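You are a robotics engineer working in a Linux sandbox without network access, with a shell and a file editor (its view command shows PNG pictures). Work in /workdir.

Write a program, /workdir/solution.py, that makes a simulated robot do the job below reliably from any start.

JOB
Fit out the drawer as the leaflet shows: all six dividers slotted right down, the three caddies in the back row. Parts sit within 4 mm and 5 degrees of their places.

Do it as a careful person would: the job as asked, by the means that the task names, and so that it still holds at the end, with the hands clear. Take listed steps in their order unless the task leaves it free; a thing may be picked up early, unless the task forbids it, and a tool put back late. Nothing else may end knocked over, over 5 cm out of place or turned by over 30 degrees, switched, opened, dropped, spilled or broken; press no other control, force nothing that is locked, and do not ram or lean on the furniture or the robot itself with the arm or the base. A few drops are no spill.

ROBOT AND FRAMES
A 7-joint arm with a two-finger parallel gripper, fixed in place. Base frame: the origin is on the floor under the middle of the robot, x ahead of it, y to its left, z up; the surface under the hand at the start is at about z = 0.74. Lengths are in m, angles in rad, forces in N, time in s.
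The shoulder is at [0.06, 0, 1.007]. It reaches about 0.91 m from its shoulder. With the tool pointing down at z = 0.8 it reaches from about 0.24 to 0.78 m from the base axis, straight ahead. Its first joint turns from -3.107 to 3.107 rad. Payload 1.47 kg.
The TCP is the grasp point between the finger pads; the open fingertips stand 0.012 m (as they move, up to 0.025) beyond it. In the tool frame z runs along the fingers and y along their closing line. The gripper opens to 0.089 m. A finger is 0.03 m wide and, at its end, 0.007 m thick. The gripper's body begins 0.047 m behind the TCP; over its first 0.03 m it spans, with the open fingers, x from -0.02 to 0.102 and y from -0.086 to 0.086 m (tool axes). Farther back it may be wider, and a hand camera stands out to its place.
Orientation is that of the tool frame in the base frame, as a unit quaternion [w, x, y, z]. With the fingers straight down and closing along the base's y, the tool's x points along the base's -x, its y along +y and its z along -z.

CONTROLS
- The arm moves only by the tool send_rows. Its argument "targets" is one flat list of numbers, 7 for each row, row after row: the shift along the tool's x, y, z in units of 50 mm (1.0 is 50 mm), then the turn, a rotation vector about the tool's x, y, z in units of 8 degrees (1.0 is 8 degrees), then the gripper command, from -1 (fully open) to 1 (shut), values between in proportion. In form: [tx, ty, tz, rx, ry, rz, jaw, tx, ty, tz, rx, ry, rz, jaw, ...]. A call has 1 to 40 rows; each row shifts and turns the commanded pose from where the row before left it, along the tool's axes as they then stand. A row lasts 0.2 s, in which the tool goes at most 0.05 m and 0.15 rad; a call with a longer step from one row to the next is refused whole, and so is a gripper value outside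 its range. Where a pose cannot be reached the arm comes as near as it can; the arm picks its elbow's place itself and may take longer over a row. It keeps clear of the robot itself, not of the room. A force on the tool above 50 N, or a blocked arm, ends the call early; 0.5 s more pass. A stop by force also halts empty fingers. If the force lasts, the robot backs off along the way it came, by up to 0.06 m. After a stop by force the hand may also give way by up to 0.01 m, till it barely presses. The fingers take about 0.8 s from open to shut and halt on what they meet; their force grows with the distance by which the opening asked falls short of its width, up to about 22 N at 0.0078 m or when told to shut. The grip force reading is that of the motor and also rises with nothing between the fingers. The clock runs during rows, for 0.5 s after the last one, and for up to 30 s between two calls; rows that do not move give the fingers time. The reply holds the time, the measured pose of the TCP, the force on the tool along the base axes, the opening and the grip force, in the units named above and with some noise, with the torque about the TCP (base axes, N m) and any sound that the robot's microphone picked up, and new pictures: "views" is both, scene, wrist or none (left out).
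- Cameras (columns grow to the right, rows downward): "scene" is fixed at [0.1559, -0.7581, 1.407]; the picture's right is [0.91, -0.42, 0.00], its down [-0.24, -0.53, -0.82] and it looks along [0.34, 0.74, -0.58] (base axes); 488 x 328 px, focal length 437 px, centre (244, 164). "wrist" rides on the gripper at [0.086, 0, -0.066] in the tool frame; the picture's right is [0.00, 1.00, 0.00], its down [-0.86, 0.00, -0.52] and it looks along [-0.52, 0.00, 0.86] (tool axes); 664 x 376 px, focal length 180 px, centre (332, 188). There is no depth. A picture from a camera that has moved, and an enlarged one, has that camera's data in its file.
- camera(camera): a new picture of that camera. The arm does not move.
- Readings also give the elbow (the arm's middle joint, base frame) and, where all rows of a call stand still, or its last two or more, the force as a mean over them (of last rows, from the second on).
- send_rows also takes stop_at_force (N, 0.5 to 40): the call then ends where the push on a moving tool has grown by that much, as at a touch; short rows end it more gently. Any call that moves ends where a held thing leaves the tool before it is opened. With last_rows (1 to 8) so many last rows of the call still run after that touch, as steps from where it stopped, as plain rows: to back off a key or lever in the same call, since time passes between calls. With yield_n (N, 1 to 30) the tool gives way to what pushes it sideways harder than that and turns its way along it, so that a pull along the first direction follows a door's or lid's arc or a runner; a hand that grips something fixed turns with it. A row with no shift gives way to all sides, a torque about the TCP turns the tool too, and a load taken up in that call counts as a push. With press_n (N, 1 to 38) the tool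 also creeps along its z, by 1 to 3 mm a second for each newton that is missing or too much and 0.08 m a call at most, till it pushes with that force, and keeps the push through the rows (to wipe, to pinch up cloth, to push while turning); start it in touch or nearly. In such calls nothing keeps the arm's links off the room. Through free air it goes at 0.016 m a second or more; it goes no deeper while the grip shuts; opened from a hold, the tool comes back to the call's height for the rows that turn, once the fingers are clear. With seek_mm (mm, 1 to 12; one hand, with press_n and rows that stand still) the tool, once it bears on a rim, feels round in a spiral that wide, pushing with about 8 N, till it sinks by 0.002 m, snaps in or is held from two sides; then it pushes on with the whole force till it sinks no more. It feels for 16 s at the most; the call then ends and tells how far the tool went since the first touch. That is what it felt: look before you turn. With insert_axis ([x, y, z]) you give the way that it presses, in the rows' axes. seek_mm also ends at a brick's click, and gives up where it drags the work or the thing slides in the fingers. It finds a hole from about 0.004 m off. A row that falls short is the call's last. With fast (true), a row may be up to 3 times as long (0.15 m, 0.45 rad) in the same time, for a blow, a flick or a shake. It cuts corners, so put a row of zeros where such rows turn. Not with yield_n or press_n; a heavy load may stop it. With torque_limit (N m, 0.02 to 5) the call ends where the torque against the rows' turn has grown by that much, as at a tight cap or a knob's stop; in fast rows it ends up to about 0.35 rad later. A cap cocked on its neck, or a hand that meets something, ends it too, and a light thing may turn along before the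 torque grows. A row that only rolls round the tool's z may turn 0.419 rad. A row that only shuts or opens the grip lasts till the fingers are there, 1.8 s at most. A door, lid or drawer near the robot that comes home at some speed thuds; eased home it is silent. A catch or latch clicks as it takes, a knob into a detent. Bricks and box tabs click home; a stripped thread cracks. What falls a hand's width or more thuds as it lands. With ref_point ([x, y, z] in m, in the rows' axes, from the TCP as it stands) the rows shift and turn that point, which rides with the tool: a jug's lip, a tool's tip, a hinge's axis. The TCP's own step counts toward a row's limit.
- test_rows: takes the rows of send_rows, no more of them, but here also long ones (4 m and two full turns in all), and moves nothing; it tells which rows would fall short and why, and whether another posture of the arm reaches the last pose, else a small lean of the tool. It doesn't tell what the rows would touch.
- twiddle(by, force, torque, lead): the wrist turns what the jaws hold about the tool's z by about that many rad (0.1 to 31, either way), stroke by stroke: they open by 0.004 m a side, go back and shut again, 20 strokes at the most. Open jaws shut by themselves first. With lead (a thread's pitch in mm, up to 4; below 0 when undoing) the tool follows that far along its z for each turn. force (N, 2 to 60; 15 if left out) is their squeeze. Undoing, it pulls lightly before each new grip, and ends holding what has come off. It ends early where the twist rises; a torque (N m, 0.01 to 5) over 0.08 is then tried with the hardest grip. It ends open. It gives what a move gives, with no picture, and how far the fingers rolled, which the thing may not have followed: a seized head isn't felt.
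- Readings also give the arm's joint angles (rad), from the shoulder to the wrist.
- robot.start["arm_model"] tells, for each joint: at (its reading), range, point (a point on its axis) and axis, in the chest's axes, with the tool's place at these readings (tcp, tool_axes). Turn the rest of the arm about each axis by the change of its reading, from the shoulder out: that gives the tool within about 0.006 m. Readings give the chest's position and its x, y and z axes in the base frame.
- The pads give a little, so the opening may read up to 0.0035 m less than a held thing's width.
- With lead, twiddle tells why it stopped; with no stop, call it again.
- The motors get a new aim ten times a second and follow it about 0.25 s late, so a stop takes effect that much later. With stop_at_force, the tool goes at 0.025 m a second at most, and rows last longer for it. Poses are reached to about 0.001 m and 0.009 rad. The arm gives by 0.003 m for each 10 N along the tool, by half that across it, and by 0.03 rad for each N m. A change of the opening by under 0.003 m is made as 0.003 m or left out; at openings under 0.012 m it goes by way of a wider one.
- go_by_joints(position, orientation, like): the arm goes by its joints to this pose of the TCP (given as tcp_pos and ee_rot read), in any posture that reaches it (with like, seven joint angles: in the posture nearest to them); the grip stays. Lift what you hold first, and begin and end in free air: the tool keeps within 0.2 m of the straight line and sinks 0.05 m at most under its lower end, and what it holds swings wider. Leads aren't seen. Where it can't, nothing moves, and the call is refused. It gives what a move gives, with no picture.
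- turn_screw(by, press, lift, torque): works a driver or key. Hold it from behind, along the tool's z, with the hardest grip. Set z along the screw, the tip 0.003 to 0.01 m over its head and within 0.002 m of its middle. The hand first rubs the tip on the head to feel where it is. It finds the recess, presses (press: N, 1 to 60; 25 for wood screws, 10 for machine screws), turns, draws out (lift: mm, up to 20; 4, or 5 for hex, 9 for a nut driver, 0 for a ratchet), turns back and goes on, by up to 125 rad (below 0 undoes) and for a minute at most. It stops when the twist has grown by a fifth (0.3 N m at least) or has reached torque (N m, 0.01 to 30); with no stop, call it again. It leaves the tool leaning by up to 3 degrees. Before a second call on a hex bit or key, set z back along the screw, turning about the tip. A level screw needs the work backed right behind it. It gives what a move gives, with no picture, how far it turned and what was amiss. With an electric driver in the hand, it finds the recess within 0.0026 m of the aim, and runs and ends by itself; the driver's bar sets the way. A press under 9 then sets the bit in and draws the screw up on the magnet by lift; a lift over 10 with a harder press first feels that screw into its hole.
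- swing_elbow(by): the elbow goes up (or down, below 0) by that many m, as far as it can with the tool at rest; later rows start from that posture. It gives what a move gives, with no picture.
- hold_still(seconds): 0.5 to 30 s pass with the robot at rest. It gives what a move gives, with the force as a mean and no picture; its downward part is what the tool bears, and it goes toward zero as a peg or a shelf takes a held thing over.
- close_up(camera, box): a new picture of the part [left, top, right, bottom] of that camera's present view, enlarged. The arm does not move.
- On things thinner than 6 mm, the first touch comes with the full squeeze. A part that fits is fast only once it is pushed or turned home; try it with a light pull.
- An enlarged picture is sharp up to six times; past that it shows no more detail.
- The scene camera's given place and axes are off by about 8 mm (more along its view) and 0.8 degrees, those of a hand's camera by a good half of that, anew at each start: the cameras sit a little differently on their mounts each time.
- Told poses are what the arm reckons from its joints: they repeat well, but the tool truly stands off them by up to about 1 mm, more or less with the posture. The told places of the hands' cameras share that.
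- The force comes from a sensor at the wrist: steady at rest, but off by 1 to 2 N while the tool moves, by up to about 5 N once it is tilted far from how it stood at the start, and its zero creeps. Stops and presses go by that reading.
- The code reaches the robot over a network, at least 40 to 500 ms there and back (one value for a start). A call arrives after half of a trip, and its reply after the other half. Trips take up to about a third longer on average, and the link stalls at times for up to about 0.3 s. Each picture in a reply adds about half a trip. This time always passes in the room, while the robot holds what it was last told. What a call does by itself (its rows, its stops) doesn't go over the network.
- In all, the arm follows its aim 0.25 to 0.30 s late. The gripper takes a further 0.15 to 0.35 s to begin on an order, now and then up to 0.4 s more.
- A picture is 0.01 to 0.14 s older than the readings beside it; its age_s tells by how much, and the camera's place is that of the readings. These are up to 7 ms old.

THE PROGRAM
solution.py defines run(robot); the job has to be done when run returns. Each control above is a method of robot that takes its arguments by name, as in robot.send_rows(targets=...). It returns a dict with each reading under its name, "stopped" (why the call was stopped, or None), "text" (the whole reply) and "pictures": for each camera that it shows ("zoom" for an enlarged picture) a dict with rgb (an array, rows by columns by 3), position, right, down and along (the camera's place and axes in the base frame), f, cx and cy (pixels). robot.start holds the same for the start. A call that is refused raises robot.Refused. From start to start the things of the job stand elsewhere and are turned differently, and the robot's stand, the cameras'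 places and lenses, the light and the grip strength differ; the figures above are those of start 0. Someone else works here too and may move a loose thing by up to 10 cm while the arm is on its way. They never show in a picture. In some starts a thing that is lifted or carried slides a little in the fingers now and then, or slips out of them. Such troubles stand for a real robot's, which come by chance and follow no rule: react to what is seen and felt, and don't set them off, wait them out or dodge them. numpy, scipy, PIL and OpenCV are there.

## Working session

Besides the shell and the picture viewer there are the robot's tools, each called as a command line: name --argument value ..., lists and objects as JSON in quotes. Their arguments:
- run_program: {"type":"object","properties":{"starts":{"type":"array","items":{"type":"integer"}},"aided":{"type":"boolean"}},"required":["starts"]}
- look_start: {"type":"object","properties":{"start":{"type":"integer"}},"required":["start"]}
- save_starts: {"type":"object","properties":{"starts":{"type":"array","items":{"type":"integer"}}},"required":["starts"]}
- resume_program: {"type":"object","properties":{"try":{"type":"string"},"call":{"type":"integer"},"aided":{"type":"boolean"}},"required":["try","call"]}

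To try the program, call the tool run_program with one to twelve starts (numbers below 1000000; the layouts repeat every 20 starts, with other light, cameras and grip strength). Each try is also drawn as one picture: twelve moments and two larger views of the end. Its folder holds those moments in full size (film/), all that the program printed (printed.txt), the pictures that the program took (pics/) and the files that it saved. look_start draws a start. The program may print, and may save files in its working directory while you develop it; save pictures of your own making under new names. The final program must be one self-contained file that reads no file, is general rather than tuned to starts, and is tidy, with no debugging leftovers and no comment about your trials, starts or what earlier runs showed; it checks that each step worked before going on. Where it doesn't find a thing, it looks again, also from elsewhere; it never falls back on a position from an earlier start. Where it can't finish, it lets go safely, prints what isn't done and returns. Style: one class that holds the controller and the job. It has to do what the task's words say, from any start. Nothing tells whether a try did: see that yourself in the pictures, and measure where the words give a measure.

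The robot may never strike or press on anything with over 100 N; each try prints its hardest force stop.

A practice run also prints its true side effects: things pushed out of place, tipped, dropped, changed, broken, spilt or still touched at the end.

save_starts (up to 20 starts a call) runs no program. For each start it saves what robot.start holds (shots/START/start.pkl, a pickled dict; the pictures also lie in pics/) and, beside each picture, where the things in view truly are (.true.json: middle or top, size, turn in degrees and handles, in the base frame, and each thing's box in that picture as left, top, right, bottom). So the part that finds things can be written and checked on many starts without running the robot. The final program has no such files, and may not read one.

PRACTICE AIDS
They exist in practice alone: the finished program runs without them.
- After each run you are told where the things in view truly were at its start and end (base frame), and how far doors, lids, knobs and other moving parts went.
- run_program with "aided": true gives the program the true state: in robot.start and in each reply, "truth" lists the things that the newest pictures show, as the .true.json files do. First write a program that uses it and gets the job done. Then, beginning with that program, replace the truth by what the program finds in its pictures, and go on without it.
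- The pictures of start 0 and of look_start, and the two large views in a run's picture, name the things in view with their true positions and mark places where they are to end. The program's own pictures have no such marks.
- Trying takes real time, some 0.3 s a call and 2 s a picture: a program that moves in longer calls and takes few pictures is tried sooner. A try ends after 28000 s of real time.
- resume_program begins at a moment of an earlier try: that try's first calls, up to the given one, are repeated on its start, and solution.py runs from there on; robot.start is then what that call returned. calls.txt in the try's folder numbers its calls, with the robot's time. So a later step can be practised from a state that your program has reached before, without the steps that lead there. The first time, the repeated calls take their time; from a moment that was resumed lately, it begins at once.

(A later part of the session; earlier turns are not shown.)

run_program --starts '[0,1,2,3,4,6,7,8]' --aided true

```text
start 0: the program ran to its end; ended at 51 s after 34 calls; force stops 0; side effects: drawer long is still touched; picture: runs/012_start0/film.png
truly, at the start (base frame, m): long divider middle [0.45, 0.272, 0.777], turned 0.0 degrees; long divider middle [0.45, 0.232, 0.777], turned 0.0 degrees; full-width divider middle [0.45, 0.193, 0.777], turned 0.0 degrees; middle divider middle [0.45, -0.184, 0.777], turned 0.0 degrees; short divider middle [0.375, -0.219, 0.777], turned 0.0 degrees; short divider middle [0.525, -0.22, 0.777], turned 0.0 degrees; oak caddy middle [0.334, -0.278, 0.788], turned 0.0 degrees; oak caddy middle [0.45, -0.279, 0.788], turned 0.0 degrees; oak caddy middle [0.566, -0.279, 0.788], turned 0.0 degrees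; grooved drawer middle [0.444, 0.005, 0.788], turned -90.0 degrees; parts board middle [0.45, -0.01, 0.751], turned -90.0 degrees; orange t-shirt middle [0.47, -0.445, 0.759], its own corners (two of the hem, then the upper outer ends) [[0.542, -0.399, 0.742], [0.561, -0.41, 0.742], [0.508, -0.495, 0.741], [0.534, -0.493, 0.742]], the middle of its top edge [0.375, -0.456, 0.761], 23% lying open
truly, at the end (base frame, m): long divider middle [0.45, 0.272, 0.777], turned 0.0 degrees; long divider middle [0.462, 0.052, 0.783], turned 0.0 degrees; full-width divider middle [0.45, 0.192, 0.777], turned 0.0 degrees; middle divider middle [0.45, -0.185, 0.777], turned 0.0 degrees; short divider middle [0.375, -0.22, 0.777], turned 0.0 degrees; short divider middle [0.525, -0.22, 0.777], turned 0.0 degrees; oak caddy middle [0.334, -0.279, 0.788], turned 0.0 degrees; oak caddy middle [0.45, -0.279, 0.788], turned 0.0 degrees; oak caddy middle [0.566, -0.279, 0.788], turned 0.0 degrees; grooved drawer middle [0.444, 0.005, 0.788], turned -90.0 degrees; parts board middle [0.45, -0.01, 0.751], turned -90.0 degrees; orange t-shirt middle [0.47, 0.428, 0.757], its own corners (two of the hem, then the upper outer ends) [[0.346, 0.386, 0.742], [0.306, 0.417, 0.742], [0.427, 0.5, 0.741], [0.399, 0.502, 0.741]], the middle of its top edge [0.583, 0.407, 0.742], 25% lying open; drawer leaflet middle [0.876, -0.099, 0.873], turned -79.0 degrees
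cal [ 6.79  0.15 -0.49  0.86  1.68  1.31] 0.9161290322580645 710
cal [ 2.18  6.58  0.44 -0.12  2.94  1.25] 0.9557640750670241 713
cal [ 4.95 -0.13  3.15  1.25  3.46  1.98] 0.9933333333333333 447
cal [ 1.69 -6.32  0.5   1.47  1.19  1.1 ] 0.9570469798657718 713
handeye [-0.54  5.97  4.44  1.2   0.92  0.77 -0.3   0.22 -1.54  0.09  0.78  0.96] 0.36164518121328815
refined [-0.37  5.76  4.67  0.6   0.19  1.33 -0.38  0.24 -1.83  0.27  1.61  0.1 ] [0.4  0.26 0.24 0.95 1.36 1.22 0.06 0.05 0.22 0.9  1.02 1.36] 0.12143378333240394
drawer [461.12   5.24 747.17   0.27   1.61   0.1 ]
plan long divider 0 0.4036943902868549
  seen [-0.7  -0.23  0.02 -0.   -0.03  0.38] [0.24 0.12 0.39 1.   1.   1.38] 0.98 173
  gripped True 0.0061 21.6 [0.3, 0.0, 0.2] [0.03, 0.05, -0.01]
      HELD 28.5 long divider [ 1.25 -0.24 24.9 ] tilt 0 [0.77, 0.826]
  in hand lifted [-0.46  0.18  0.12 -0.03 -0.09  3.15] err [0.13 0.14 0.27 0.99 0.99 1.84] support 1.00 44 tool y -0.18
      SLID 32.3 long divider [ 1.42  0.08 28.7 ] tilt 0 [0.823, 0.879]
  in hand hover [ 0.88  0.1  -0.19  0.01  0.17 -0.17] err [0.13 0.24 0.29 0.99 1.   3.44] support 0.89 39 tool y -0.10
  drawer [-0.11 -0.01  0.36 -0.03 -0.57 -0.03] 0.99 394
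  above    A [ 1.43 -0.07  3.12] B [ 1.3  -1.16 10.91] F [0. 0. 0.] T [0. 0. 0.]
  first    A [ 2.16 -0.19 -4.12] B [2.02 0.18 4.16] F [0.3 0.4 0.9] T [ 0.06 -0.08 -0.09]
  pushed   A [-0.68 -0.19 -3.95] B [-0.79  0.18  3.37] F [ 0.2  0.6 -0.2] T [ 0.02  0.1  -0.07]
  level    A [-0.32 -0.11 -9.58] B [-0.32  0.27 -7.61] F [-0.8  0.5 -0.2] T [-0.02 -0.06 -0.04]
  down     A [ -0.39  -0.21 -55.66] B [ -0.39  -0.31 -56.12] F [-2.9  0.9  1.5] T [ 0.02 -0.02 -0.02]
  down     A [ -0.29  -0.21 -56.06] B [ -0.29  -0.31 -56.52] F [-0.3  0.3 -0.5] T [-0.01 -0.05 -0.02]
TROUBLE stuck
...................................................................................................

start 1: the program ran to its end; ended at 69 s after 48 calls; force stops 0; side effects: drawer long is still touched; picture: runs/012_start1/film.png
truly, at the start (base frame, m): long divider middle [0.267, 0.511, 0.777], turned 45.0 degrees; long divider middle [0.295, 0.483, 0.777], turned 45.0 degrees; full-width divider middle [0.323, 0.454, 0.777], turned 45.0 degrees; middle divider middle [0.59, 0.188, 0.777], turned 45.0 degrees; short divider middle [0.562, 0.11, 0.777], turned 45.0 degrees; short divider middle [0.668, 0.216, 0.777], turned 45.0 degrees; oak caddy middle [0.575, 0.039, 0.788], turned 45.0 degrees; oak caddy middle [0.657, 0.122, 0.788], turned 45.0 degrees; oak caddy middle [0.738, 0.204, 0.788], turned 45.0 degrees; grooved drawer middle [0.451, 0.318, 0.788], turned -45.0 degrees; parts board middle [0.467, 0.311, 0.751], turned -45.0 degrees
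truly, at the end (base frame, m): long divider middle [0.497, 0.298, 0.832], turned 45.0 degrees; long divider middle [0.431, 0.364, 0.783], turned 45.0 degrees; full-width divider middle [0.323, 0.454, 0.777], turned 45.0 degrees; middle divider middle [0.59, 0.188, 0.777], turned 45.0 degrees; short divider middle [0.562, 0.11, 0.777], turned 45.0 degrees; short divider middle [0.668, 0.216, 0.777], turned 45.0 degrees; oak caddy middle [0.575, 0.039, 0.788], turned 45.0 degrees; oak caddy middle [0.657, 0.122, 0.788], turned 45.0 degrees; oak caddy middle [0.739, 0.204, 0.788], turned 45.0 degrees; grooved drawer middle [0.451, 0.318, 0.788], turned -45.0 degrees; parts board middle [0.467, 0.311, 0.751], turned -45.0 degrees; drawer leaflet middle [0.833, 0.504, 0.873], turned -48.0 degrees; orange t-shirt middle [0.789, 0.018, 0.759], its own corners (two of the hem, then the upper outer ends) [[0.807, 0.101, 0.742], [0.828, 0.107, 0.742], [0.851, 0.009, 0.741], [0.868, 0.029, 0.742]], the middle of its top edge [0.729, -0.057, 0.761], 23% lying open
  4.42  5.83 -0.99  0.37 -0.41 -1.02  0.44 -1.29 -4.58] [0.39 0.27 0.24 1.   1.33 1.33 0.06 0.06 0.23 0.92 1.05 1.49] 0.17273913157061338
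drawer [463.93 330.34 747.98   0.92  -1.05 780.82]
plan long divider 0 0.48279851206050056
  seen [-1.42 -0.41 -0.13  0.02 -0.03 -0.03] [0.25 0.12 0.4  1.   0.99 1.38] 0.99 181
  gripped True 0.006 27.4 [-0.4, 0.7, 0.4] [0.07, -0.03, 0.06]
      HELD 28.8 long divider [ 0.54 -0.2  25.8 ] tilt 0 [0.77, 0.826]
  in hand lifted [ 0.26 -0.32  0.15  0.01 -0.11 -3.7 ] err [0.14 0.16 0.27 1.   0.99 2.02] support 1.00 42 tool y 0.32
  in hand hover [-0.08  0.07 -0.08  0.04  0.1  -2.05] err [0.16 0.19 0.28 1.   1.   2.42] support 1.00 43 tool y -0.07
  drawer [-0.53 -0.27 -0.25 -0.12  0.16 -0.26] 0.98 498
  above    A [2.42 0.64 3.05] B [ 2.27 -0.22 11.56] F [0. 0. 0.] T [0. 0. 0.]
  first    A [ 2.21 -0.18 -4.55] B [ 2.06 -0.4   3.97] F [ 0.07 -0.21 -0.1 ] T [0.01 0.02 0.02]
  pushed   A [ 0.05 -0.09 -4.87] B [-0.11 -0.31  4.1 ] F [ 0.85 -0.14 -0.1 ] T [-0.01 -0.02  0.01]
  level    A [ -0.06  -0.12 -10.11] B [-0.06 -0.52 -8.73] F [ 0.14  0.28 -0.  ] T [-0.01  0.02  0.02]
  down     A [  0.94   0.07 -60.61] B [  0.93  -0.32 -59.23] F [-0.63 -0.21  2.  ] T [-0.03  0.16  0.02]
      truth 51.5 long divider [0.431, 0.364, 0.783] 45.0 0
  check [ 0.3   0.32  0.85  4.6  -0.14 -1.01] 0.95 216
plan long divider 0 0.496662232669954
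  seen [-2.08 -0.21 -0.19  0.02 -0.04 -0.1 ] [0.26 0.11 0.41 1.   1.   1.28] 0.96 181
  gripped True 0.006 27.3 [-0.3, 0.2, 0.2] [0.03, 0.04, 0.0]
      HELD 62.4 long divider [ 1.92 -0.64 42.7 ] tilt 1 [0.752, 0.809]
  in hand lifted [-2.18 -0.8  -0.    0.05  0.   -3.19] err [0.17 0.19 0.3  0.99 1.   2.49] support 0.67 34 tool y 0.79
  in hand hover [-0.21 -0.17 -0.    0.16  0.    1.52] err [0.17 0.2  0.3  0.99 1.   2.69] support 0.67 35 tool y 0.17
  drawer [ 0.58  0.12 -0.04 -0.37  0.32  0.04] 0.98 413
   MISS [ -3.57   0.21   1.15  -1.1  -12.05   1.14] time: 68.5
tcp_pos: [0.4955, 0.2952, 0.8751]
ee_rot: [-0.002, 0.924, 0.383, 0.01]
force: [-5.4, -5.4, 2.0]
wrist_torque: [-0.13, 0.24, 0.04]
opening: 0.006
grasp_force: 27.7
joint angles: [-0.098, 0.368, 0.756, 1.963, -0.319, 0.909, 0.033]
elbow: [0.2039, 0.022, 1.2669]
joints allow a turn about the tool's z of: [3.142, -3.491]
chest position: [-0.0001, -0.0001, 1.007]
chest axes: [[1.0, 0.0, 0.0002], [0.0, 1.0, 0.0002], [-0.0002, -0.0002, 1.0]]
TROUBLE move
...................................................................................................

start 2: the program crashed; ended at 0 s after 0 calls; force stops 0; side effects: none; picture: runs/012_start2/film.png
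truly, at the start (base frame, m): long divider middle [0.196, 0.582, 0.777], turned 45.0 degrees; long divider middle [0.224, 0.553, 0.777], turned 45.0 degrees; full-width divider middle [0.253, 0.525, 0.777], turned 45.0 degrees; middle divider middle [0.519, 0.259, 0.777], turned 45.0 degrees; short divider middle [0.491, 0.181, 0.777], turned 45.0 degrees; short divider middle [0.597, 0.287, 0.777], turned 45.0 degrees; oak caddy middle [0.504, 0.11, 0.788], turned 45.0 degrees; oak caddy middle [0.586, 0.192, 0.788], turned 45.0 degrees; oak caddy middle [0.668, 0.274, 0.788], turned 45.0 degrees; orange t-shirt middle [0.718, 0.089, 0.759], its own corners (two of the hem, then the upper outer ends) [[0.736, 0.172, 0.742], [0.757, 0.178, 0.742], [0.78, 0.08, 0.741], [0.797, 0.1, 0.742]], the middle of its top edge [0.658, 0.014, 0.761], 23% lying open
truly, at the end (base frame, m): long divider middle [0.196, 0.582, 0.777], turned 45.0 degrees; long divider middle [0.224, 0.553, 0.777], turned 45.0 degrees; full-width divider middle [0.253, 0.525, 0.777], turned 45.0 degrees; middle divider middle [0.519, 0.259, 0.777], turned 45.0 degrees; short divider middle [0.491, 0.181, 0.777], turned 45.0 degrees; short divider middle [0.597, 0.287, 0.777], turned 45.0 degrees; oak caddy middle [0.504, 0.11, 0.788], turned 45.0 degrees; oak caddy middle [0.586, 0.192, 0.788], turned 45.0 degrees; oak caddy middle [0.668, 0.274, 0.788], turned 45.0 degrees; orange t-shirt middle [0.718, 0.089, 0.759], its own corners (two of the hem, then the upper outer ends) [[0.736, 0.172, 0.742], [0.757, 0.178, 0.742], [0.78, 0.08, 0.741], [0.797, 0.1, 0.742]], the middle of its top edge [0.658, 0.014, 0.761], 23% lying open
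...................................................................................................
Traceback (most recent call last):
  File "solution.py", line 606, in run
    job.run()
    ~~~~~~~^^
  File "solution.py", line 593, in run
    f = T['grooved drawer']
        ~^^^^^^^^^^^^^^^^^^
KeyError: 'grooved drawer'

start 3: the program ran to its end; ended at 60 s after 53 calls; force stops 0; side effects: drawer long is still touched; picture: runs/012_start3/film.png
truly, at the start (base frame, m): long divider middle [0.161, 0.617, 0.777], turned 45.0 degrees; long divider middle [0.189, 0.589, 0.777], turned 45.0 degrees; full-width divider middle [0.217, 0.56, 0.777], turned 45.0 degrees; middle divider middle [0.484, 0.294, 0.777], turned 45.0 degrees; short divider middle [0.456, 0.216, 0.777], turned 45.0 degrees; short divider middle [0.562, 0.322, 0.777], turned 45.0 degrees; oak caddy middle [0.468, 0.145, 0.788], turned 45.0 degrees; oak caddy middle [0.55, 0.228, 0.788], turned 45.0 degrees; oak caddy middle [0.632, 0.31, 0.788], turned 45.0 degrees; grooved drawer middle [0.345, 0.424, 0.788], turned -45.0 degrees; orange t-shirt middle [0.683, 0.124, 0.759], its own corners (two of the hem, then the upper outer ends) [[0.701, 0.207, 0.742], [0.722, 0.213, 0.742], [0.744, 0.115, 0.741], [0.761, 0.135, 0.742]], the middle of its top edge [0.623, 0.049, 0.761], 23% lying open
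truly, at the end (base frame, m): long divider middle [0.161, 0.617, 0.777], turned 45.0 degrees; long divider middle [0.319, 0.466, 0.836], turned 45.0 degrees; full-width divider middle [0.217, 0.56, 0.777], turned 45.0 degrees; middle divider middle [0.484, 0.294, 0.777], turned 45.0 degrees; short divider middle [0.456, 0.216, 0.777], turned 45.0 degrees; short divider middle [0.562, 0.322, 0.777], turned 45.0 degrees; oak caddy middle [0.468, 0.145, 0.788], turned 45.0 degrees; oak caddy middle [0.55, 0.228, 0.788], turned 45.0 degrees; oak caddy middle [0.632, 0.31, 0.788], turned 45.0 degrees; grooved drawer middle [0.345, 0.424, 0.788], turned -45.0 degrees; parts board middle [0.36, 0.417, 0.751], turned -45.0 degrees; drawer leaflet middle [0.622, 0.637, 0.873], turned -39.0 degrees; orange t-shirt middle [0.065, 0.741, 0.757], its own corners (two of the hem, then the upper outer ends) [[0.006, 0.624, 0.742], [-0.044, 0.617, 0.742], [-0.017, 0.762, 0.741], [-0.038, 0.743, 0.741]], the middle of its top edge [0.159, 0.806, 0.742], 25% lying open
.25 1.04 1.16 1.67] 0.21744250514468702
drawer [356.9  436.3  748.33  -0.43  -0.34 792.62]
plan long divider 0 0.5439922142007316
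  seen [ 1.78 -0.42 -0.08 -0.01 -0.02 -1.79] [0.34 0.14 0.44 1.   1.   1.69] 0.95 164
  gripped True 0.0061 27.9 [-1.0, 0.6, -0.1] [0.03, -0.04, -0.03]
      HELD 25.9 long divider [ 0.32  0.32 46.6 ] tilt 0 [0.749, 0.805]
  in hand lifted [-0.26 -0.87  0.    0.03 -0.01 -0.47] err [0.19 0.25 0.3  1.   1.   2.86] support 0.56 25 tool y 0.87
      SLID 29.2 long divider [-1.06  1.35 45.61] tilt 3 [0.803, 0.871]
  in hand hover [ 5.47 -0.21 -0.    0.05 -0.    0.85] err [0.19 0.28 0.3  1.   1.   3.34] support 0.45 22 tool y 0.21
  drawer [ 0.83  0.19  0.15  0.21 -0.01 -0.75] 0.97 536
      SLID 30.2 long divider [-3.22  0.57 45.43] tilt 6 [0.791, 0.871]
  above    A [ 1.01 -0.01  3.99] B [ 0.93  0.72 10.31] F [0. 0. 0.] T [0. 0. 0.]
      SLID 32.6 long divider [-4.85  0.38 45.18] tilt 9 [0.777, 0.871]
  first    A [ 1.29 -0.07 -3.41] B [1.21 0.21 2.91] F [0.35 0.07 1.  ] T [ 0.04  0.01 -0.02]
  pushed   A [-0.61  0.3  -3.21] B [-0.7   0.58  3.11] F [-0.85  0.15 -0.1 ] T [-0.01 -0.05 -0.01]
      SLID 37.5 long divider [-5.42  0.94 44.58] tilt 13 [0.762, 0.871]
  level    A [-0.28  0.15 -7.94] B [-0.28 -0.21 -8.01] F [0.14 0.14 2.  ] T [ 0.02 -0.01 -0.08]
  in hand hover [ 2.28 -0.45 -0.    0.02 -0.   -0.6 ] err [0.21 0.26 0.3  1.   1.   3.15] support 0.45 21 tool y 0.45
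  drawer [-0.21  0.16  0.21  0.2  -0.19  0.09] 0.98 531
  above    A [1.53 0.47 2.66] B [ 1.41  0.72 10.25] F [0. 0. 0.] T [0. 0. 0.]
  first    A [ 1.6   0.68 -3.64] B [1.49 0.93 3.95] F [0.28 0.14 0.1 ] T [-0.01  0.04  0.01]
  pushed   A [ 0.56 -0.04 -4.29] B [0.39 0.21 4.83] F [ 3.39 -0.16  0.1 ] T [ 0.01 -0.04  0.01]
  level    A [ 0.06  0.5  -8.4 ] B [ 0.05 -0.33 -7.94] F [ 0.49 -0.08  2.5 ] T [-0.06  0.07 -0.01]
  in hand hover [ 2.28 -0.47 -0.    0.01 -0.   -0.19] err [0.21 0.27 0.3  1.   1.   3.21] support 0.45 21 tool y 0.47
  drawer [ 0.05 -0.07  0.14  0.18 -0.15 -0.26] 0.97 531
  above    A [1.26 0.45 2.52] B [ 1.11  0.14 11.  ] F [0. 0. 0.] T [0. 0. 0.]
  first    A [ 1.35  0.21 -4.79] B [ 1.21 -0.1   3.51] F [0.21 0.21 0.  ] T [-0.03  0.03  0.  ]
  pushed   A [ 0.57  0.46 -4.89] B [ 0.39 -0.31  4.23] F [2.69 0.12 0.4 ] T [ 0.03 -0.08 -0.  ]
  level    A [-0.04  0.6  -8.38] B [-0.04 -0.35 -8.37] F [ 0.56 -0.71  2.8 ] T [ 0.    0.1  -0.07]
TROUBLE no entry
...................................................................................................

start 4: the program crashed; ended at 0 s after 0 calls; force stops 0; side effects: none; picture: runs/012_start4/film.png
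truly, at the start (base frame, m): long divider middle [0.196, 0.582, 0.777], turned 45.0 degrees; long divider middle [0.224, 0.553, 0.777], turned 45.0 degrees; full-width divider middle [0.253, 0.525, 0.777], turned 45.0 degrees; middle divider middle [0.519, 0.259, 0.777], turned 45.0 degrees; short divider middle [0.491, 0.181, 0.777], turned 45.0 degrees; short divider middle [0.597, 0.287, 0.777], turned 45.0 degrees; oak caddy middle [0.504, 0.11, 0.788], turned 45.0 degrees; oak caddy middle [0.586, 0.192, 0.788], turned 45.0 degrees; oak caddy middle [0.668, 0.274, 0.788], turned 45.0 degrees
truly, at the end (base frame, m): long divider middle [0.196, 0.582, 0.777], turned 45.0 degrees; long divider middle [0.224, 0.553, 0.777], turned 45.0 degrees; full-width divider middle [0.253, 0.525, 0.777], turned 45.0 degrees; middle divider middle [0.519, 0.259, 0.777], turned 45.0 degrees; short divider middle [0.491, 0.181, 0.777], turned 45.0 degrees; short divider middle [0.597, 0.287, 0.777], turned 45.0 degrees; oak caddy middle [0.504, 0.11, 0.788], turned 45.0 degrees; oak caddy middle [0.586, 0.192, 0.788], turned 45.0 degrees; oak caddy middle [0.668, 0.274, 0.788], turned 45.0 degrees
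...................................................................................................
Traceback (most recent call last):
  File "solution.py", line 606, in run
    job.run()
    ~~~~~~~^^
  File "solution.py", line 593, in run
    f = T['grooved drawer']
        ~^^^^^^^^^^^^^^^^^^
KeyError: 'grooved drawer'

start 6: the program ran to its end; ended at 305 s after 228 calls; force stops 0; side effects: none; picture: runs/012_start6/film.png
truly, at the start (base frame, m): long divider middle [0.4, 0.272, 0.777], turned 0.0 degrees; long divider middle [0.4, 0.232, 0.777], turned 0.0 degrees; full-width divider middle [0.4, 0.192, 0.777], turned 0.0 degrees; middle divider middle [0.4, -0.185, 0.777], turned 0.0 degrees; short divider middle [0.325, -0.22, 0.777], turned 0.0 degrees; short divider middle [0.475, -0.22, 0.777], turned 0.0 degrees; oak caddy middle [0.284, -0.279, 0.788], turned 0.0 degrees; oak caddy middle [0.4, -0.279, 0.788], turned 0.0 degrees; oak caddy middle [0.516, -0.279, 0.788], turned 0.0 degrees; grooved drawer middle [0.394, 0.005, 0.788], turned -90.0 degrees; parts board middle [0.4, -0.01, 0.751], turned -90.0 degrees; orange t-shirt middle [0.42, -0.445, 0.759], its own corners (two of the hem, then the upper outer ends) [[0.492, -0.399, 0.742], [0.511, -0.41, 0.742], [0.458, -0.495, 0.741], [0.484, -0.493, 0.742]], the middle of its top edge [0.325, -0.456, 0.761], 23% lying open
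truly, at the end (base frame, m): long divider middle [0.412, -0.041, 0.783], turned 0.0 degrees; long divider middle [0.412, 0.053, 0.783], turned 0.0 degrees; full-width divider middle [0.47, 0.006, 0.783], turned 90.0 degrees; middle divider middle [0.412, 0.051, 0.783], turned -90.0 degrees; short divider middle [0.354, 0.099, 0.783], turned -90.0 degrees; short divider middle [0.354, -0.087, 0.783], turned 90.0 degrees; oak caddy middle [0.503, -0.089, 0.794], turned 90.0 degrees; oak caddy middle [0.502, 0.005, 0.794], turned 90.0 degrees; oak caddy middle [0.501, 0.099, 0.794], turned 90.0 degrees; grooved drawer middle [0.394, 0.005, 0.788], turned -90.0 degrees; parts board middle [0.4, -0.01, 0.751], turned -90.0 degrees; drawer leaflet middle [0.817, -0.03, 0.873], turned -94.0 degrees; orange t-shirt middle [0.42, -0.445, 0.759], its own corners (two of the hem, then the upper outer ends) [[0.492, -0.399, 0.742], [0.511, -0.41, 0.742], [0.458, -0.495, 0.741], [0.484, -0.493, 0.742]], the middle of its top edge [0.325, -0.456, 0.761], 23% lying open
.5 ] F [0.4 0.1 0.3] T [-0.01  0.07  0.  ]
  level    A [ 0.12  0.31 -9.53] B [ 0.12  0.25 -9.6 ] F [ 0.3 -0.2  0.2] T [0.04 0.05 0.  ]
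  down     A [  0.34   0.63 -60.93] B [  0.34   0.57 -61.  ] F [0.7 0.3 0.7] T [-0.04  0.06 -0.01]
      truth 243.0 oak caddy [0.501, 0.099, 0.794] 90.0 0
  check [ 0.56  0.48 -2.82  1.09 -0.   -0.7 ] 0.89 109
plan caddy 0 0.403518815553972
  seen [-0.22 -0.55 -0.49  0.    0.04 -2.16] [0.27 0.17 0.43 0.99 1.   6.9 ] 0.79 153
  gripped True 0.0061 27.3 [0.0, 0.3, 0.0] [-0.01, 0.02, -0.02]
      HELD 253.7 oak caddy [ 0.25 -0.15 37.7 ] tilt 0 [0.769, 0.847]
  in hand lifted [ 0.65  0.17 -0.4  -0.08 -0.12 -3.77] err [0.16 0.09 0.18 0.97 0.99 3.31] support 0.90 112 tool y 0.17
  in hand hover [ 0.24  0.09 -0.37 -0.04 -0.13 -0.74] err [0.13 0.08 0.16 0.97 0.99 2.9 ] support 0.94 117 tool y 0.09
  drawer [-0.14  0.03 -0.43  0.09 -0.02  0.14] 0.94 547
  above    A [0.09 0.26 2.77] B [0.09 0.11 2.67] F [0. 0. 0.] T [0. 0. 0.]
  first    A [-0.21  0.26 -3.53] B [-0.21  0.11 -3.63] F [-0.3  0.1 -0.1] T [-0.01 -0.03 -0.  ]
  level    A [ 0.09  0.37 -8.83] B [ 0.09  0.22 -8.93] F [ 0.  -0.3  0.1] T [0.06 0.01 0.  ]
  down     A [ -0.79   0.29 -61.23] B [ -0.79   0.14 -61.33] F [-0.2 -0.1  0.5] T [ 0.01 -0.01 -0.01]
      truth 273.1 oak caddy [0.502, 0.005, 0.794] 90.0 0
  check [ 2.34 -0.05 -2.35 -0.37 -0.05  0.61] 0.87 106
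plan caddy 0 0.41116766717988135
  seen [-0.4  -0.8  -0.56 -0.03  0.02  1.92] [0.28 0.18 0.42 0.99 1.   7.01] 0.89 170
  gripped True 0.0061 27.1 [0.0, 0.2, -0.2] [0.0, -0.01, -0.01]
      HELD 283.8 oak caddy [ 0.06 -0.44 37.5 ] tilt 0 [0.769, 0.847]
  in hand lifted [ 0.96 -0.67 -0.38 -0.08 -0.14  1.32] err [0.14 0.08 0.15 0.97 0.99 3.53] support 0.90 111 tool y -0.67
  in hand hover [-0.06  0.08 -0.16 -0.2  -0.08  3.61] err [0.12 0.08 0.15 0.96 0.99 2.82] support 0.94 116 tool y 0.08
  drawer [ 0.25  0.1  -0.33 -0.18 -0.01  0.38] 0.93 365
  above    A [-0.47  0.67  2.65] B [-0.47  0.52  2.7 ] F [0. 0. 0.] T [0. 0. 0.]
  first    A [-0.27  0.17 -3.95] B [-0.27  0.03 -3.9 ] F [0.2 0.  0.3] T [-0.01 -0.   -0.  ]
  level    A [-0.37  0.77 -9.25] B [-0.37  0.63 -9.2 ] F [ 0.1 -0.1  0.2] T [-0.01 -0.   -0.  ]
  down     A [ -0.34   0.86 -61.65] B [ -0.34   0.71 -61.6 ] F [0.3 0.1 0.7] T [-0.03  0.03  0.  ]
      truth 303.3 oak caddy [0.503, -0.089, 0.794] 90.0 0
  check [ 3.02  0.46 -2.62  0.7  -0.77  0.51] 0.90 114
...................................................................................................

start 7: the program ran to its end; ended at 366 s after 235 calls; force stops 0; side effects: none; picture: runs/012_start7/film.png
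truly, at the start (base frame, m): long divider middle [0.337, 0.511, 0.777], turned 45.0 degrees; long divider middle [0.366, 0.483, 0.777], turned 45.0 degrees; full-width divider middle [0.394, 0.454, 0.777], turned 45.0 degrees; middle divider middle [0.661, 0.188, 0.777], turned 45.0 degrees; short divider middle [0.632, 0.11, 0.777], turned 45.0 degrees; short divider middle [0.738, 0.216, 0.777], turned 45.0 degrees; oak caddy middle [0.645, 0.04, 0.788], turned 45.0 degrees; oak caddy middle [0.727, 0.122, 0.788], turned 45.0 degrees; oak caddy middle [0.809, 0.204, 0.788], turned 45.0 degrees; grooved drawer middle [0.522, 0.318, 0.788], turned -45.0 degrees; parts board middle [0.537, 0.311, 0.751], turned -45.0 degrees
truly, at the end (base frame, m): long divider middle [0.568, 0.298, 0.783], turned 45.0 degrees; long divider middle [0.501, 0.365, 0.783], turned 45.0 degrees; full-width divider middle [0.576, 0.372, 0.783], turned -45.0 degrees; middle divider middle [0.502, 0.364, 0.783], turned -45.0 degrees; short divider middle [0.428, 0.356, 0.783], turned -45.0 degrees; short divider middle [0.559, 0.225, 0.783], turned 135.0 degrees; oak caddy middle [0.664, 0.329, 0.794], turned 135.0 degrees; oak caddy middle [0.599, 0.395, 0.794], turned 135.0 degrees; oak caddy middle [0.531, 0.462, 0.794], turned 135.0 degrees; grooved drawer middle [0.522, 0.318, 0.788], turned -45.0 degrees; parts board middle [0.537, 0.311, 0.751], turned -45.0 degrees; drawer leaflet middle [0.846, 0.59, 0.873], turned -42.0 degrees; orange t-shirt middle [0.86, 0.018, 0.759], its own corners (two of the hem, then the upper outer ends) [[0.877, 0.101, 0.742], [0.899, 0.107, 0.742], [0.921, 0.009, 0.741], [0.938, 0.029, 0.742]], the middle of its top edge [0.8, -0.057, 0.761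], 23% lying open
0.21 0.64 0.1 ] T [0.06 0.   0.03]
  down     A [ -0.74   0.5  -59.61] B [ -0.74   0.43 -59.63] F [2.61 0.65 6.  ] T [-0.01 -0.04  0.08]
      truth 291.9 oak caddy [0.531, 0.462, 0.794] 135.0 0
  check [ 0.21 -0.97  0.75  0.58 -0.62  1.87] 0.41 23
plan caddy 0 0.6237648940391505
  seen [-0.46 -0.75 -0.58 -0.    0.01  3.59] [0.25 0.17 0.44 0.99 1.   6.33] 0.79 155
  gripped True 0.0059 26.7 [0.3, -0.4, 0.0] [0.02, 0.0, -0.02]
      HELD 305.5 oak caddy [-0.19  0.25 36.3 ] tilt 0 [0.77, 0.848]
  in hand lifted [-0.19 -0.25 -0.4  -0.07 -0.06  0.25] err [0.15 0.09 0.19 0.97 0.99 3.22] support 0.78 100 tool y -0.26
  in hand hover [ 0.39  0.08 -0.6   0.13 -0.09 -0.07] err [0.13 0.08 0.16 0.96 0.99 2.76] support 0.95 122 tool y 0.08
  drawer [-0.01  0.03 -0.24 -0.01 -0.1   2.63] 0.96 551
  above    A [-0.17 -0.01  3.56] B [-0.17 -0.03  3.5 ] F [0. 0. 0.] T [0. 0. 0.]
  first    A [-0.17  0.13 -3.64] B [-0.17  0.11 -3.7 ] F [-0.14 -0.    0.5 ] T [-0.01 -0.01  0.02]
  level    A [-0.81  0.05 -9.24] B [-0.81  0.04 -9.3 ] F [0.21 0.07 0.2 ] T [-0.01  0.04  0.01]
  down     A [ -0.73   0.46 -60.62] B [ -0.73   0.45 -60.72] F [2.33 0.08 3.9 ] T [-0.06 -0.04 -0.02]
      truth 328.5 oak caddy [0.598, 0.395, 0.794] 135.0 0
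  check [ 2.7  -0.3  -1.86  0.04 -1.84 -0.  ] 0.90 117
plan caddy 10 0.5922353363092999
  seen [-0.58 -0.67 -0.62  0.01  0.04 -1.08] [0.25 0.19 0.45 1.   1.   6.69] 0.85 165
  gripped True 0.0059 27.3 [0.4, -0.7, -0.2] [0.09, 0.07, -0.01]
      HELD 341.5 oak caddy [-5.96 -0.04 36.32] tilt 0 [0.769, 0.847]
  in hand lifted [-0.01 -0.77 -0.42  0.1  -0.13 -0.94] err [0.13 0.1  0.23 0.98 1.   3.03] support 0.75 90 tool y -0.77
  in hand hover [ 0.27 -0.08 -0.58  0.04 -0.2   0.5 ] err [0.11 0.08 0.19 0.97 0.99 2.76] support 0.95 114 tool y -0.08
  drawer [ 0.26 -0.1  -0.33 -0.13  0.03 -1.08] 0.92 350
  above    A [-0.37  0.3   3.01] B [-0.37  0.37  3.28] F [0. 0. 0.] T [0. 0. 0.]
  first    A [-0.09 -0.02 -3.69] B [-0.09  0.03 -3.83] F [-0.28  0.57  0.2 ] T [-0.08 -0.05  0.  ]
  level    A [-0.52  0.12 -9.19] B [-0.52  0.17 -9.33] F [-0.    0.42 -0.  ] T [-0.06  0.01  0.01]
  down     A [  0.12  -0.17 -60.94] B [  0.12  -0.12 -60.97] F [ 0.5  -0.21  3.3 ] T [-0.07 -0.11 -0.04]
      SLID 362.6 oak caddy [-5.66 -1.22 33.73] tilt 0 [0.755, 0.833]
      truth 363.8 oak caddy [0.664, 0.329, 0.794] 135.0 0
  check [ 0.89 -0.79 -3.78 -0.79  4.24  1.49] 0.92 111
...................................................................................................

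start 8: the program ran to its end; ended at 289 s after 228 calls; force stops 0; side effects: none; picture: runs/012_start8/film.png
truly, at the start (base frame, m): long divider middle [0.161, 0.546, 0.777], turned 45.0 degrees; long divider middle [0.189, 0.518, 0.777], turned 45.0 degrees; full-width divider middle [0.217, 0.49, 0.777], turned 45.0 degrees; middle divider middle [0.484, 0.223, 0.777], turned 45.0 degrees; short divider middle [0.456, 0.145, 0.777], turned 45.0 degrees; short divider middle [0.562, 0.252, 0.777], turned 45.0 degrees; oak caddy middle [0.468, 0.075, 0.788], turned 45.0 degrees; oak caddy middle [0.55, 0.157, 0.788], turned 45.0 degrees; oak caddy middle [0.632, 0.239, 0.788], turned 45.0 degrees; grooved drawer middle [0.345, 0.353, 0.788], turned -45.0 degrees; parts board middle [0.36, 0.347, 0.751], turned -45.0 degrees; orange t-shirt middle [0.065, 0.671, 0.757], its own corners (two of the hem, then the upper outer ends) [[0.006, 0.553, 0.742], [-0.044, 0.547, 0.742], [-0.017, 0.691, 0.741], [-0.038, 0.673, 0.741]], the middle of its top edge [0.159, 0.735, 0.742], 25% lying open
truly, at the end (base frame, m): long divider middle [0.391, 0.333, 0.783], turned 45.0 degrees; long divider middle [0.325, 0.399, 0.783], turned 45.0 degrees; full-width divider middle [0.399, 0.407, 0.783], turned 135.0 degrees; middle divider middle [0.326, 0.398, 0.783], turned -45.0 degrees; short divider middle [0.251, 0.391, 0.783], turned -45.0 degrees; short divider middle [0.382, 0.26, 0.783], turned 135.0 degrees; oak caddy middle [0.489, 0.363, 0.794], turned 135.0 degrees; oak caddy middle [0.421, 0.429, 0.794], turned 135.0 degrees; oak caddy middle [0.356, 0.496, 0.794], turned 135.0 degrees; grooved drawer middle [0.345, 0.353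, 0.788], turned -45.0 degrees; parts board middle [0.36, 0.347, 0.751], turned -45.0 degrees; drawer leaflet middle [0.684, 0.505, 0.873], turned -47.0 degrees; orange t-shirt middle [0.683, 0.053, 0.759], its own corners (two of the hem, then the upper outer ends) [[0.701, 0.136, 0.742], [0.722, 0.142, 0.742], [0.744, 0.045, 0.741], [0.761, 0.065, 0.742]], the middle of its top edge [0.623, -0.022, 0.761], 23% lying open
0.01 0.01]
  level    A [ 0.11 -0.06 -9.14] B [ 0.11 -0.05 -9.2 ] F [-0.21 -0.21  0.1 ] T [ 0.04  0.   -0.02]
  down     A [ -0.43   0.09 -61.02] B [ -0.43   0.1  -61.12] F [1.57 0.01 4.1 ] T [0.04 0.06 0.02]
      truth 230.3 oak caddy [0.356, 0.496, 0.794] 135.0 0
  check [ 1.37 -0.13 -0.59 -1.96 -4.53 -3.64] 0.82 116
plan caddy 0 0.5141640848288248
  seen [ 0.2  -0.93 -0.68 -0.03  0.02 -0.15] [0.25 0.16 0.42 0.99 1.   6.1 ] 0.85 165
  gripped True 0.0061 27.4 [-0.3, 0.1, 0.3] [-0.02, -0.05, -0.02]
      HELD 240.3 oak caddy [-0.02 -0.17 37.4 ] tilt 0 [0.77, 0.848]
  in hand lifted [ 0.49 -0.49 -0.58 -0.1  -0.11  0.15] err [0.15 0.08 0.2  0.96 1.   3.04] support 0.79 99 tool y -0.49
  in hand hover [ 0.49  0.05 -0.62 -0.25 -0.24 -1.3 ] err [0.11 0.07 0.14 0.94 0.99 2.42] support 0.96 120 tool y 0.05
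  drawer [ 0.02 -0.09  0.04 -0.16 -0.09  0.9 ] 0.99 552
  above    A [-0.4   0.83  2.69] B [-0.4   0.91  2.51] F [0. 0. 0.] T [0. 0. 0.]
  first    A [-0.55 -0.31 -4.11] B [-0.55 -0.23 -4.29] F [-0.14 -0.14 -0.1 ] T [ 0.03 -0.01  0.01]
  level    A [-0.77 -0.53 -8.8 ] B [-0.77 -0.45 -8.99] F [-0.28 -0.42  0.3 ] T [ 0.07 -0.03 -0.  ]
  down     A [ -0.61  -0.16 -60.51] B [ -0.61  -0.09 -60.69] F [-0.07 -0.35  1.  ] T [ 0.04  0.05 -0.  ]
      truth 258.9 oak caddy [0.421, 0.429, 0.794] 135.0 0
  check [ 0.19 -0.79 -2.11 -1.22  1.4  -1.34] 0.91 116
plan caddy 0 0.5138185314819242
  seen [-1.21 -0.24 -0.77 -0.01  0.02 -0.22] [0.25 0.17 0.43 0.99 1.   6.02] 0.75 144
  gripped True 0.0061 27.3 [0.1, 0.2, 1.2] [0.05, -0.03, 0.02]
      HELD 268.9 oak caddy [-1.39  0.08 38.8 ] tilt 0 [0.769, 0.848]
  in hand lifted [ 2.4   1.01 -0.72  0.11 -0.18  0.14] err [0.12 0.07 0.16 0.96 0.98 3.47] support 0.81 100 tool y 1.01
  in hand hover [-0.53 -0.04 -0.43  0.19 -0.12 -4.88] err [0.11 0.07 0.13 0.94 0.99 2.48] support 0.94 118 tool y -0.05
  drawer [ 0.54  0.04 -0.24 -0.12 -0.24 -0.08] 0.96 397
  above    A [0.31 0.45 3.25] B [0.31 0.32 3.22] F [0. 0. 0.] T [0. 0. 0.]
  first    A [-0.27 -0.41 -4.34] B [-0.27 -0.54 -4.38] F [-0.14 -0.57  0.  ] T [ 0.08 -0.02 -0.  ]
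  level    A [-0.35 -0.48 -8.84] B [-0.35 -0.61 -8.88] F [-0.28 -0.28  0.  ] T [ 0.03 -0.04 -0.  ]
  down     A [ -0.68   0.31 -60.98] B [ -0.68   0.29 -61.15] F [1.21 0.22 4.2 ] T [-0.08 -0.02  0.03]
      truth 287.6 oak caddy [0.489, 0.363, 0.794] 135.0 0
  check [ 1.41  0.26 -0.67 -0.71 -4.25 -3.88] 0.84 112
...................................................................................................
```

```bash
cd /workdir; for s in 6 7 8; do echo == $s; grep -E 'SLID|MOVED|reply|truth|plan|MISS|handeye|refined' runs/012_start$s/printed.txt | cut -c1-150; grep -c above runs/012_start$s/printed.txt; done; grep -hE 'first|level|down' runs/012_start[678]/printed.txt | awk '{print}' | cut -c1-120 | head -0; sed -n 1,60p runs/012_start3/calls.txt | cut -c1-150 | sed -n 10,26p
```

```text
== 6
handeye [-0.7   0.21 -8.56  6.   -1.07  4.02  0.16  0.6  -0.56  0.43 -0.2  -1.41] 0.6167970309370885
refined [-0.39  0.01 -8.48  5.52 -2.03  3.73  0.21  0.65 -0.78  0.51 -0.44 -1.48] [0.49 0.31 0.26 1.12 1.59 1.48 0.06 0.06 0.25 1.01 1.13 1.63] 0.2327
plan long divider 0 0.36543849031341535
      truth 48.2 long divider [0.412, 0.053, 0.783] 0.0 0
plan long divider 0 0.3875177973010069
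      truth 79.0 long divider [0.412, -0.041, 0.783] 0.0 0
plan full-width divider 30 0.3676561185962662
      truth 110.9 full-width divider [0.47, 0.006, 0.783] 90.0 0
plan middle divider 0 0.3662078038056094
      truth 144.7 middle divider [0.412, 0.051, 0.783] -90.0 0
plan short divider 0 0.3035421850737
      truth 177.2 short divider [0.354, 0.099, 0.783] -90.0 0
plan short divider 0 0.4183136279330712
      truth 210.0 short divider [0.354, -0.087, 0.783] 90.0 0
plan caddy 0 0.4867477917450929
      truth 243.0 oak caddy [0.501, 0.099, 0.794] 90.0 0
plan caddy 0 0.403518815553972
      truth 273.1 oak caddy [0.502, 0.005, 0.794] 90.0 0
plan caddy 0 0.41116766717988135
      truth 303.3 oak caddy [0.503, -0.089, 0.794] 90.0 0
9
== 7
handeye [ 3.27 -1.64 -4.02 -2.4   0.11 -7.33  0.92  0.22 -0.92 -0.01  0.38 -3.06] 0.6495181760437507
refined [ 2.95 -1.81 -3.85 -2.73  1.   -7.37  0.93  0.27 -1.17 -0.33  0.08 -2.7 ] [0.42 0.29 0.25 1.04 1.4  1.35 0.06 0.06 0.23 0.95 1.07 1.52] 0.1775
plan long divider 0 0.5186017038978565
      truth 54.3 long divider [0.502, 0.365, 0.783] 45.0 0
plan long divider 0 0.534113669127482
      truth 90.9 long divider [0.568, 0.298, 0.783] 45.0 0
plan full-width divider 30 0.5639931763366035
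      truth 128.3 full-width divider [0.576, 0.372, 0.783] -45.0 0
plan middle divider 0 0.597199836284402
      truth 167.6 middle divider [0.502, 0.363, 0.783] -45.0 0
plan short divider 0 0.5261567589990075
      truth 205.9 short divider [0.428, 0.356, 0.783] -45.0 0
plan short divider 10 0.6122888596314442
      truth 244.8 short divider [0.559, 0.225, 0.783] 135.0 0
plan caddy 45 0.6366996793789467
      truth 291.9 oak caddy [0.531, 0.462, 0.794] 135.0 0
plan caddy 0 0.6237648940391505
      truth 328.5 oak caddy [0.598, 0.395, 0.794] 135.0 0
plan caddy 10 0.5922353363092999
      SLID 362.6 oak caddy [-5.66 -1.22 33.73] tilt 0 [0.755, 0.833]
      truth 363.8 oak caddy [0.664, 0.329, 0.794] 135.0 0
10
== 8
handeye [-2.03  0.57  7.07  4.88  3.82  6.37 -0.19 -0.28 -0.06 -0.67  0.93 -1.07] 0.41904854393737256
refined [-2.05  0.34  7.18  4.05  3.82  7.04 -0.28 -0.33 -0.24 -1.15  2.32 -1.8 ] [0.33 0.24 0.21 0.89 1.15 1.22 0.05 0.05 0.21 0.85 0.97 1.35] 0.1189
plan long divider 0 0.48005546193163795
      truth 44.8 long divider [0.325, 0.4, 0.783] 45.0 0
plan long divider 0 0.5008114616441863
      truth 73.6 long divider [0.391, 0.332, 0.783] 45.0 0
plan full-width divider 30 0.47003705466476126
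      truth 103.2 full-width divider [0.398, 0.407, 0.783] 135.0 0
plan middle divider 0 0.45465882689258136
      truth 135.4 middle divider [0.326, 0.398, 0.783] -45.0 0
plan short divider 0 0.3894371653728243
      truth 166.4 short divider [0.251, 0.391, 0.783] -45.0 0
plan short divider 0 0.5055182888449411
      truth 198.6 short divider [0.382, 0.26, 0.783] 135.0 0
plan caddy 0 0.568347474206945
      truth 230.3 oak caddy [0.356, 0.496, 0.794] 135.0 0
plan caddy 0 0.5141640848288248
      truth 258.9 oak caddy [0.421, 0.429, 0.794] 135.0 0
plan caddy 0 0.5138185314819242
      truth 287.6 oak caddy [0.489, 0.363, 0.794] 135.0 0
9
10 20.3 s send_rows
11 20.3 s camera
12 21.6 s send_rows
13 23.4 s send_rows
14 24.7 s send_rows
15 25.9 s send_rows
16 27.1 s send_rows
17 27.1 s close_up
18 29.2 s send_rows
19 29.2 s close_up
20 29.3 s camera
21 30.2 s send_rows
22 31.3 s hold_still
23 32.6 s send_rows
24 33.7 s hold_still
25 34.7 s send_rows
26 35.7 s hold_still
```

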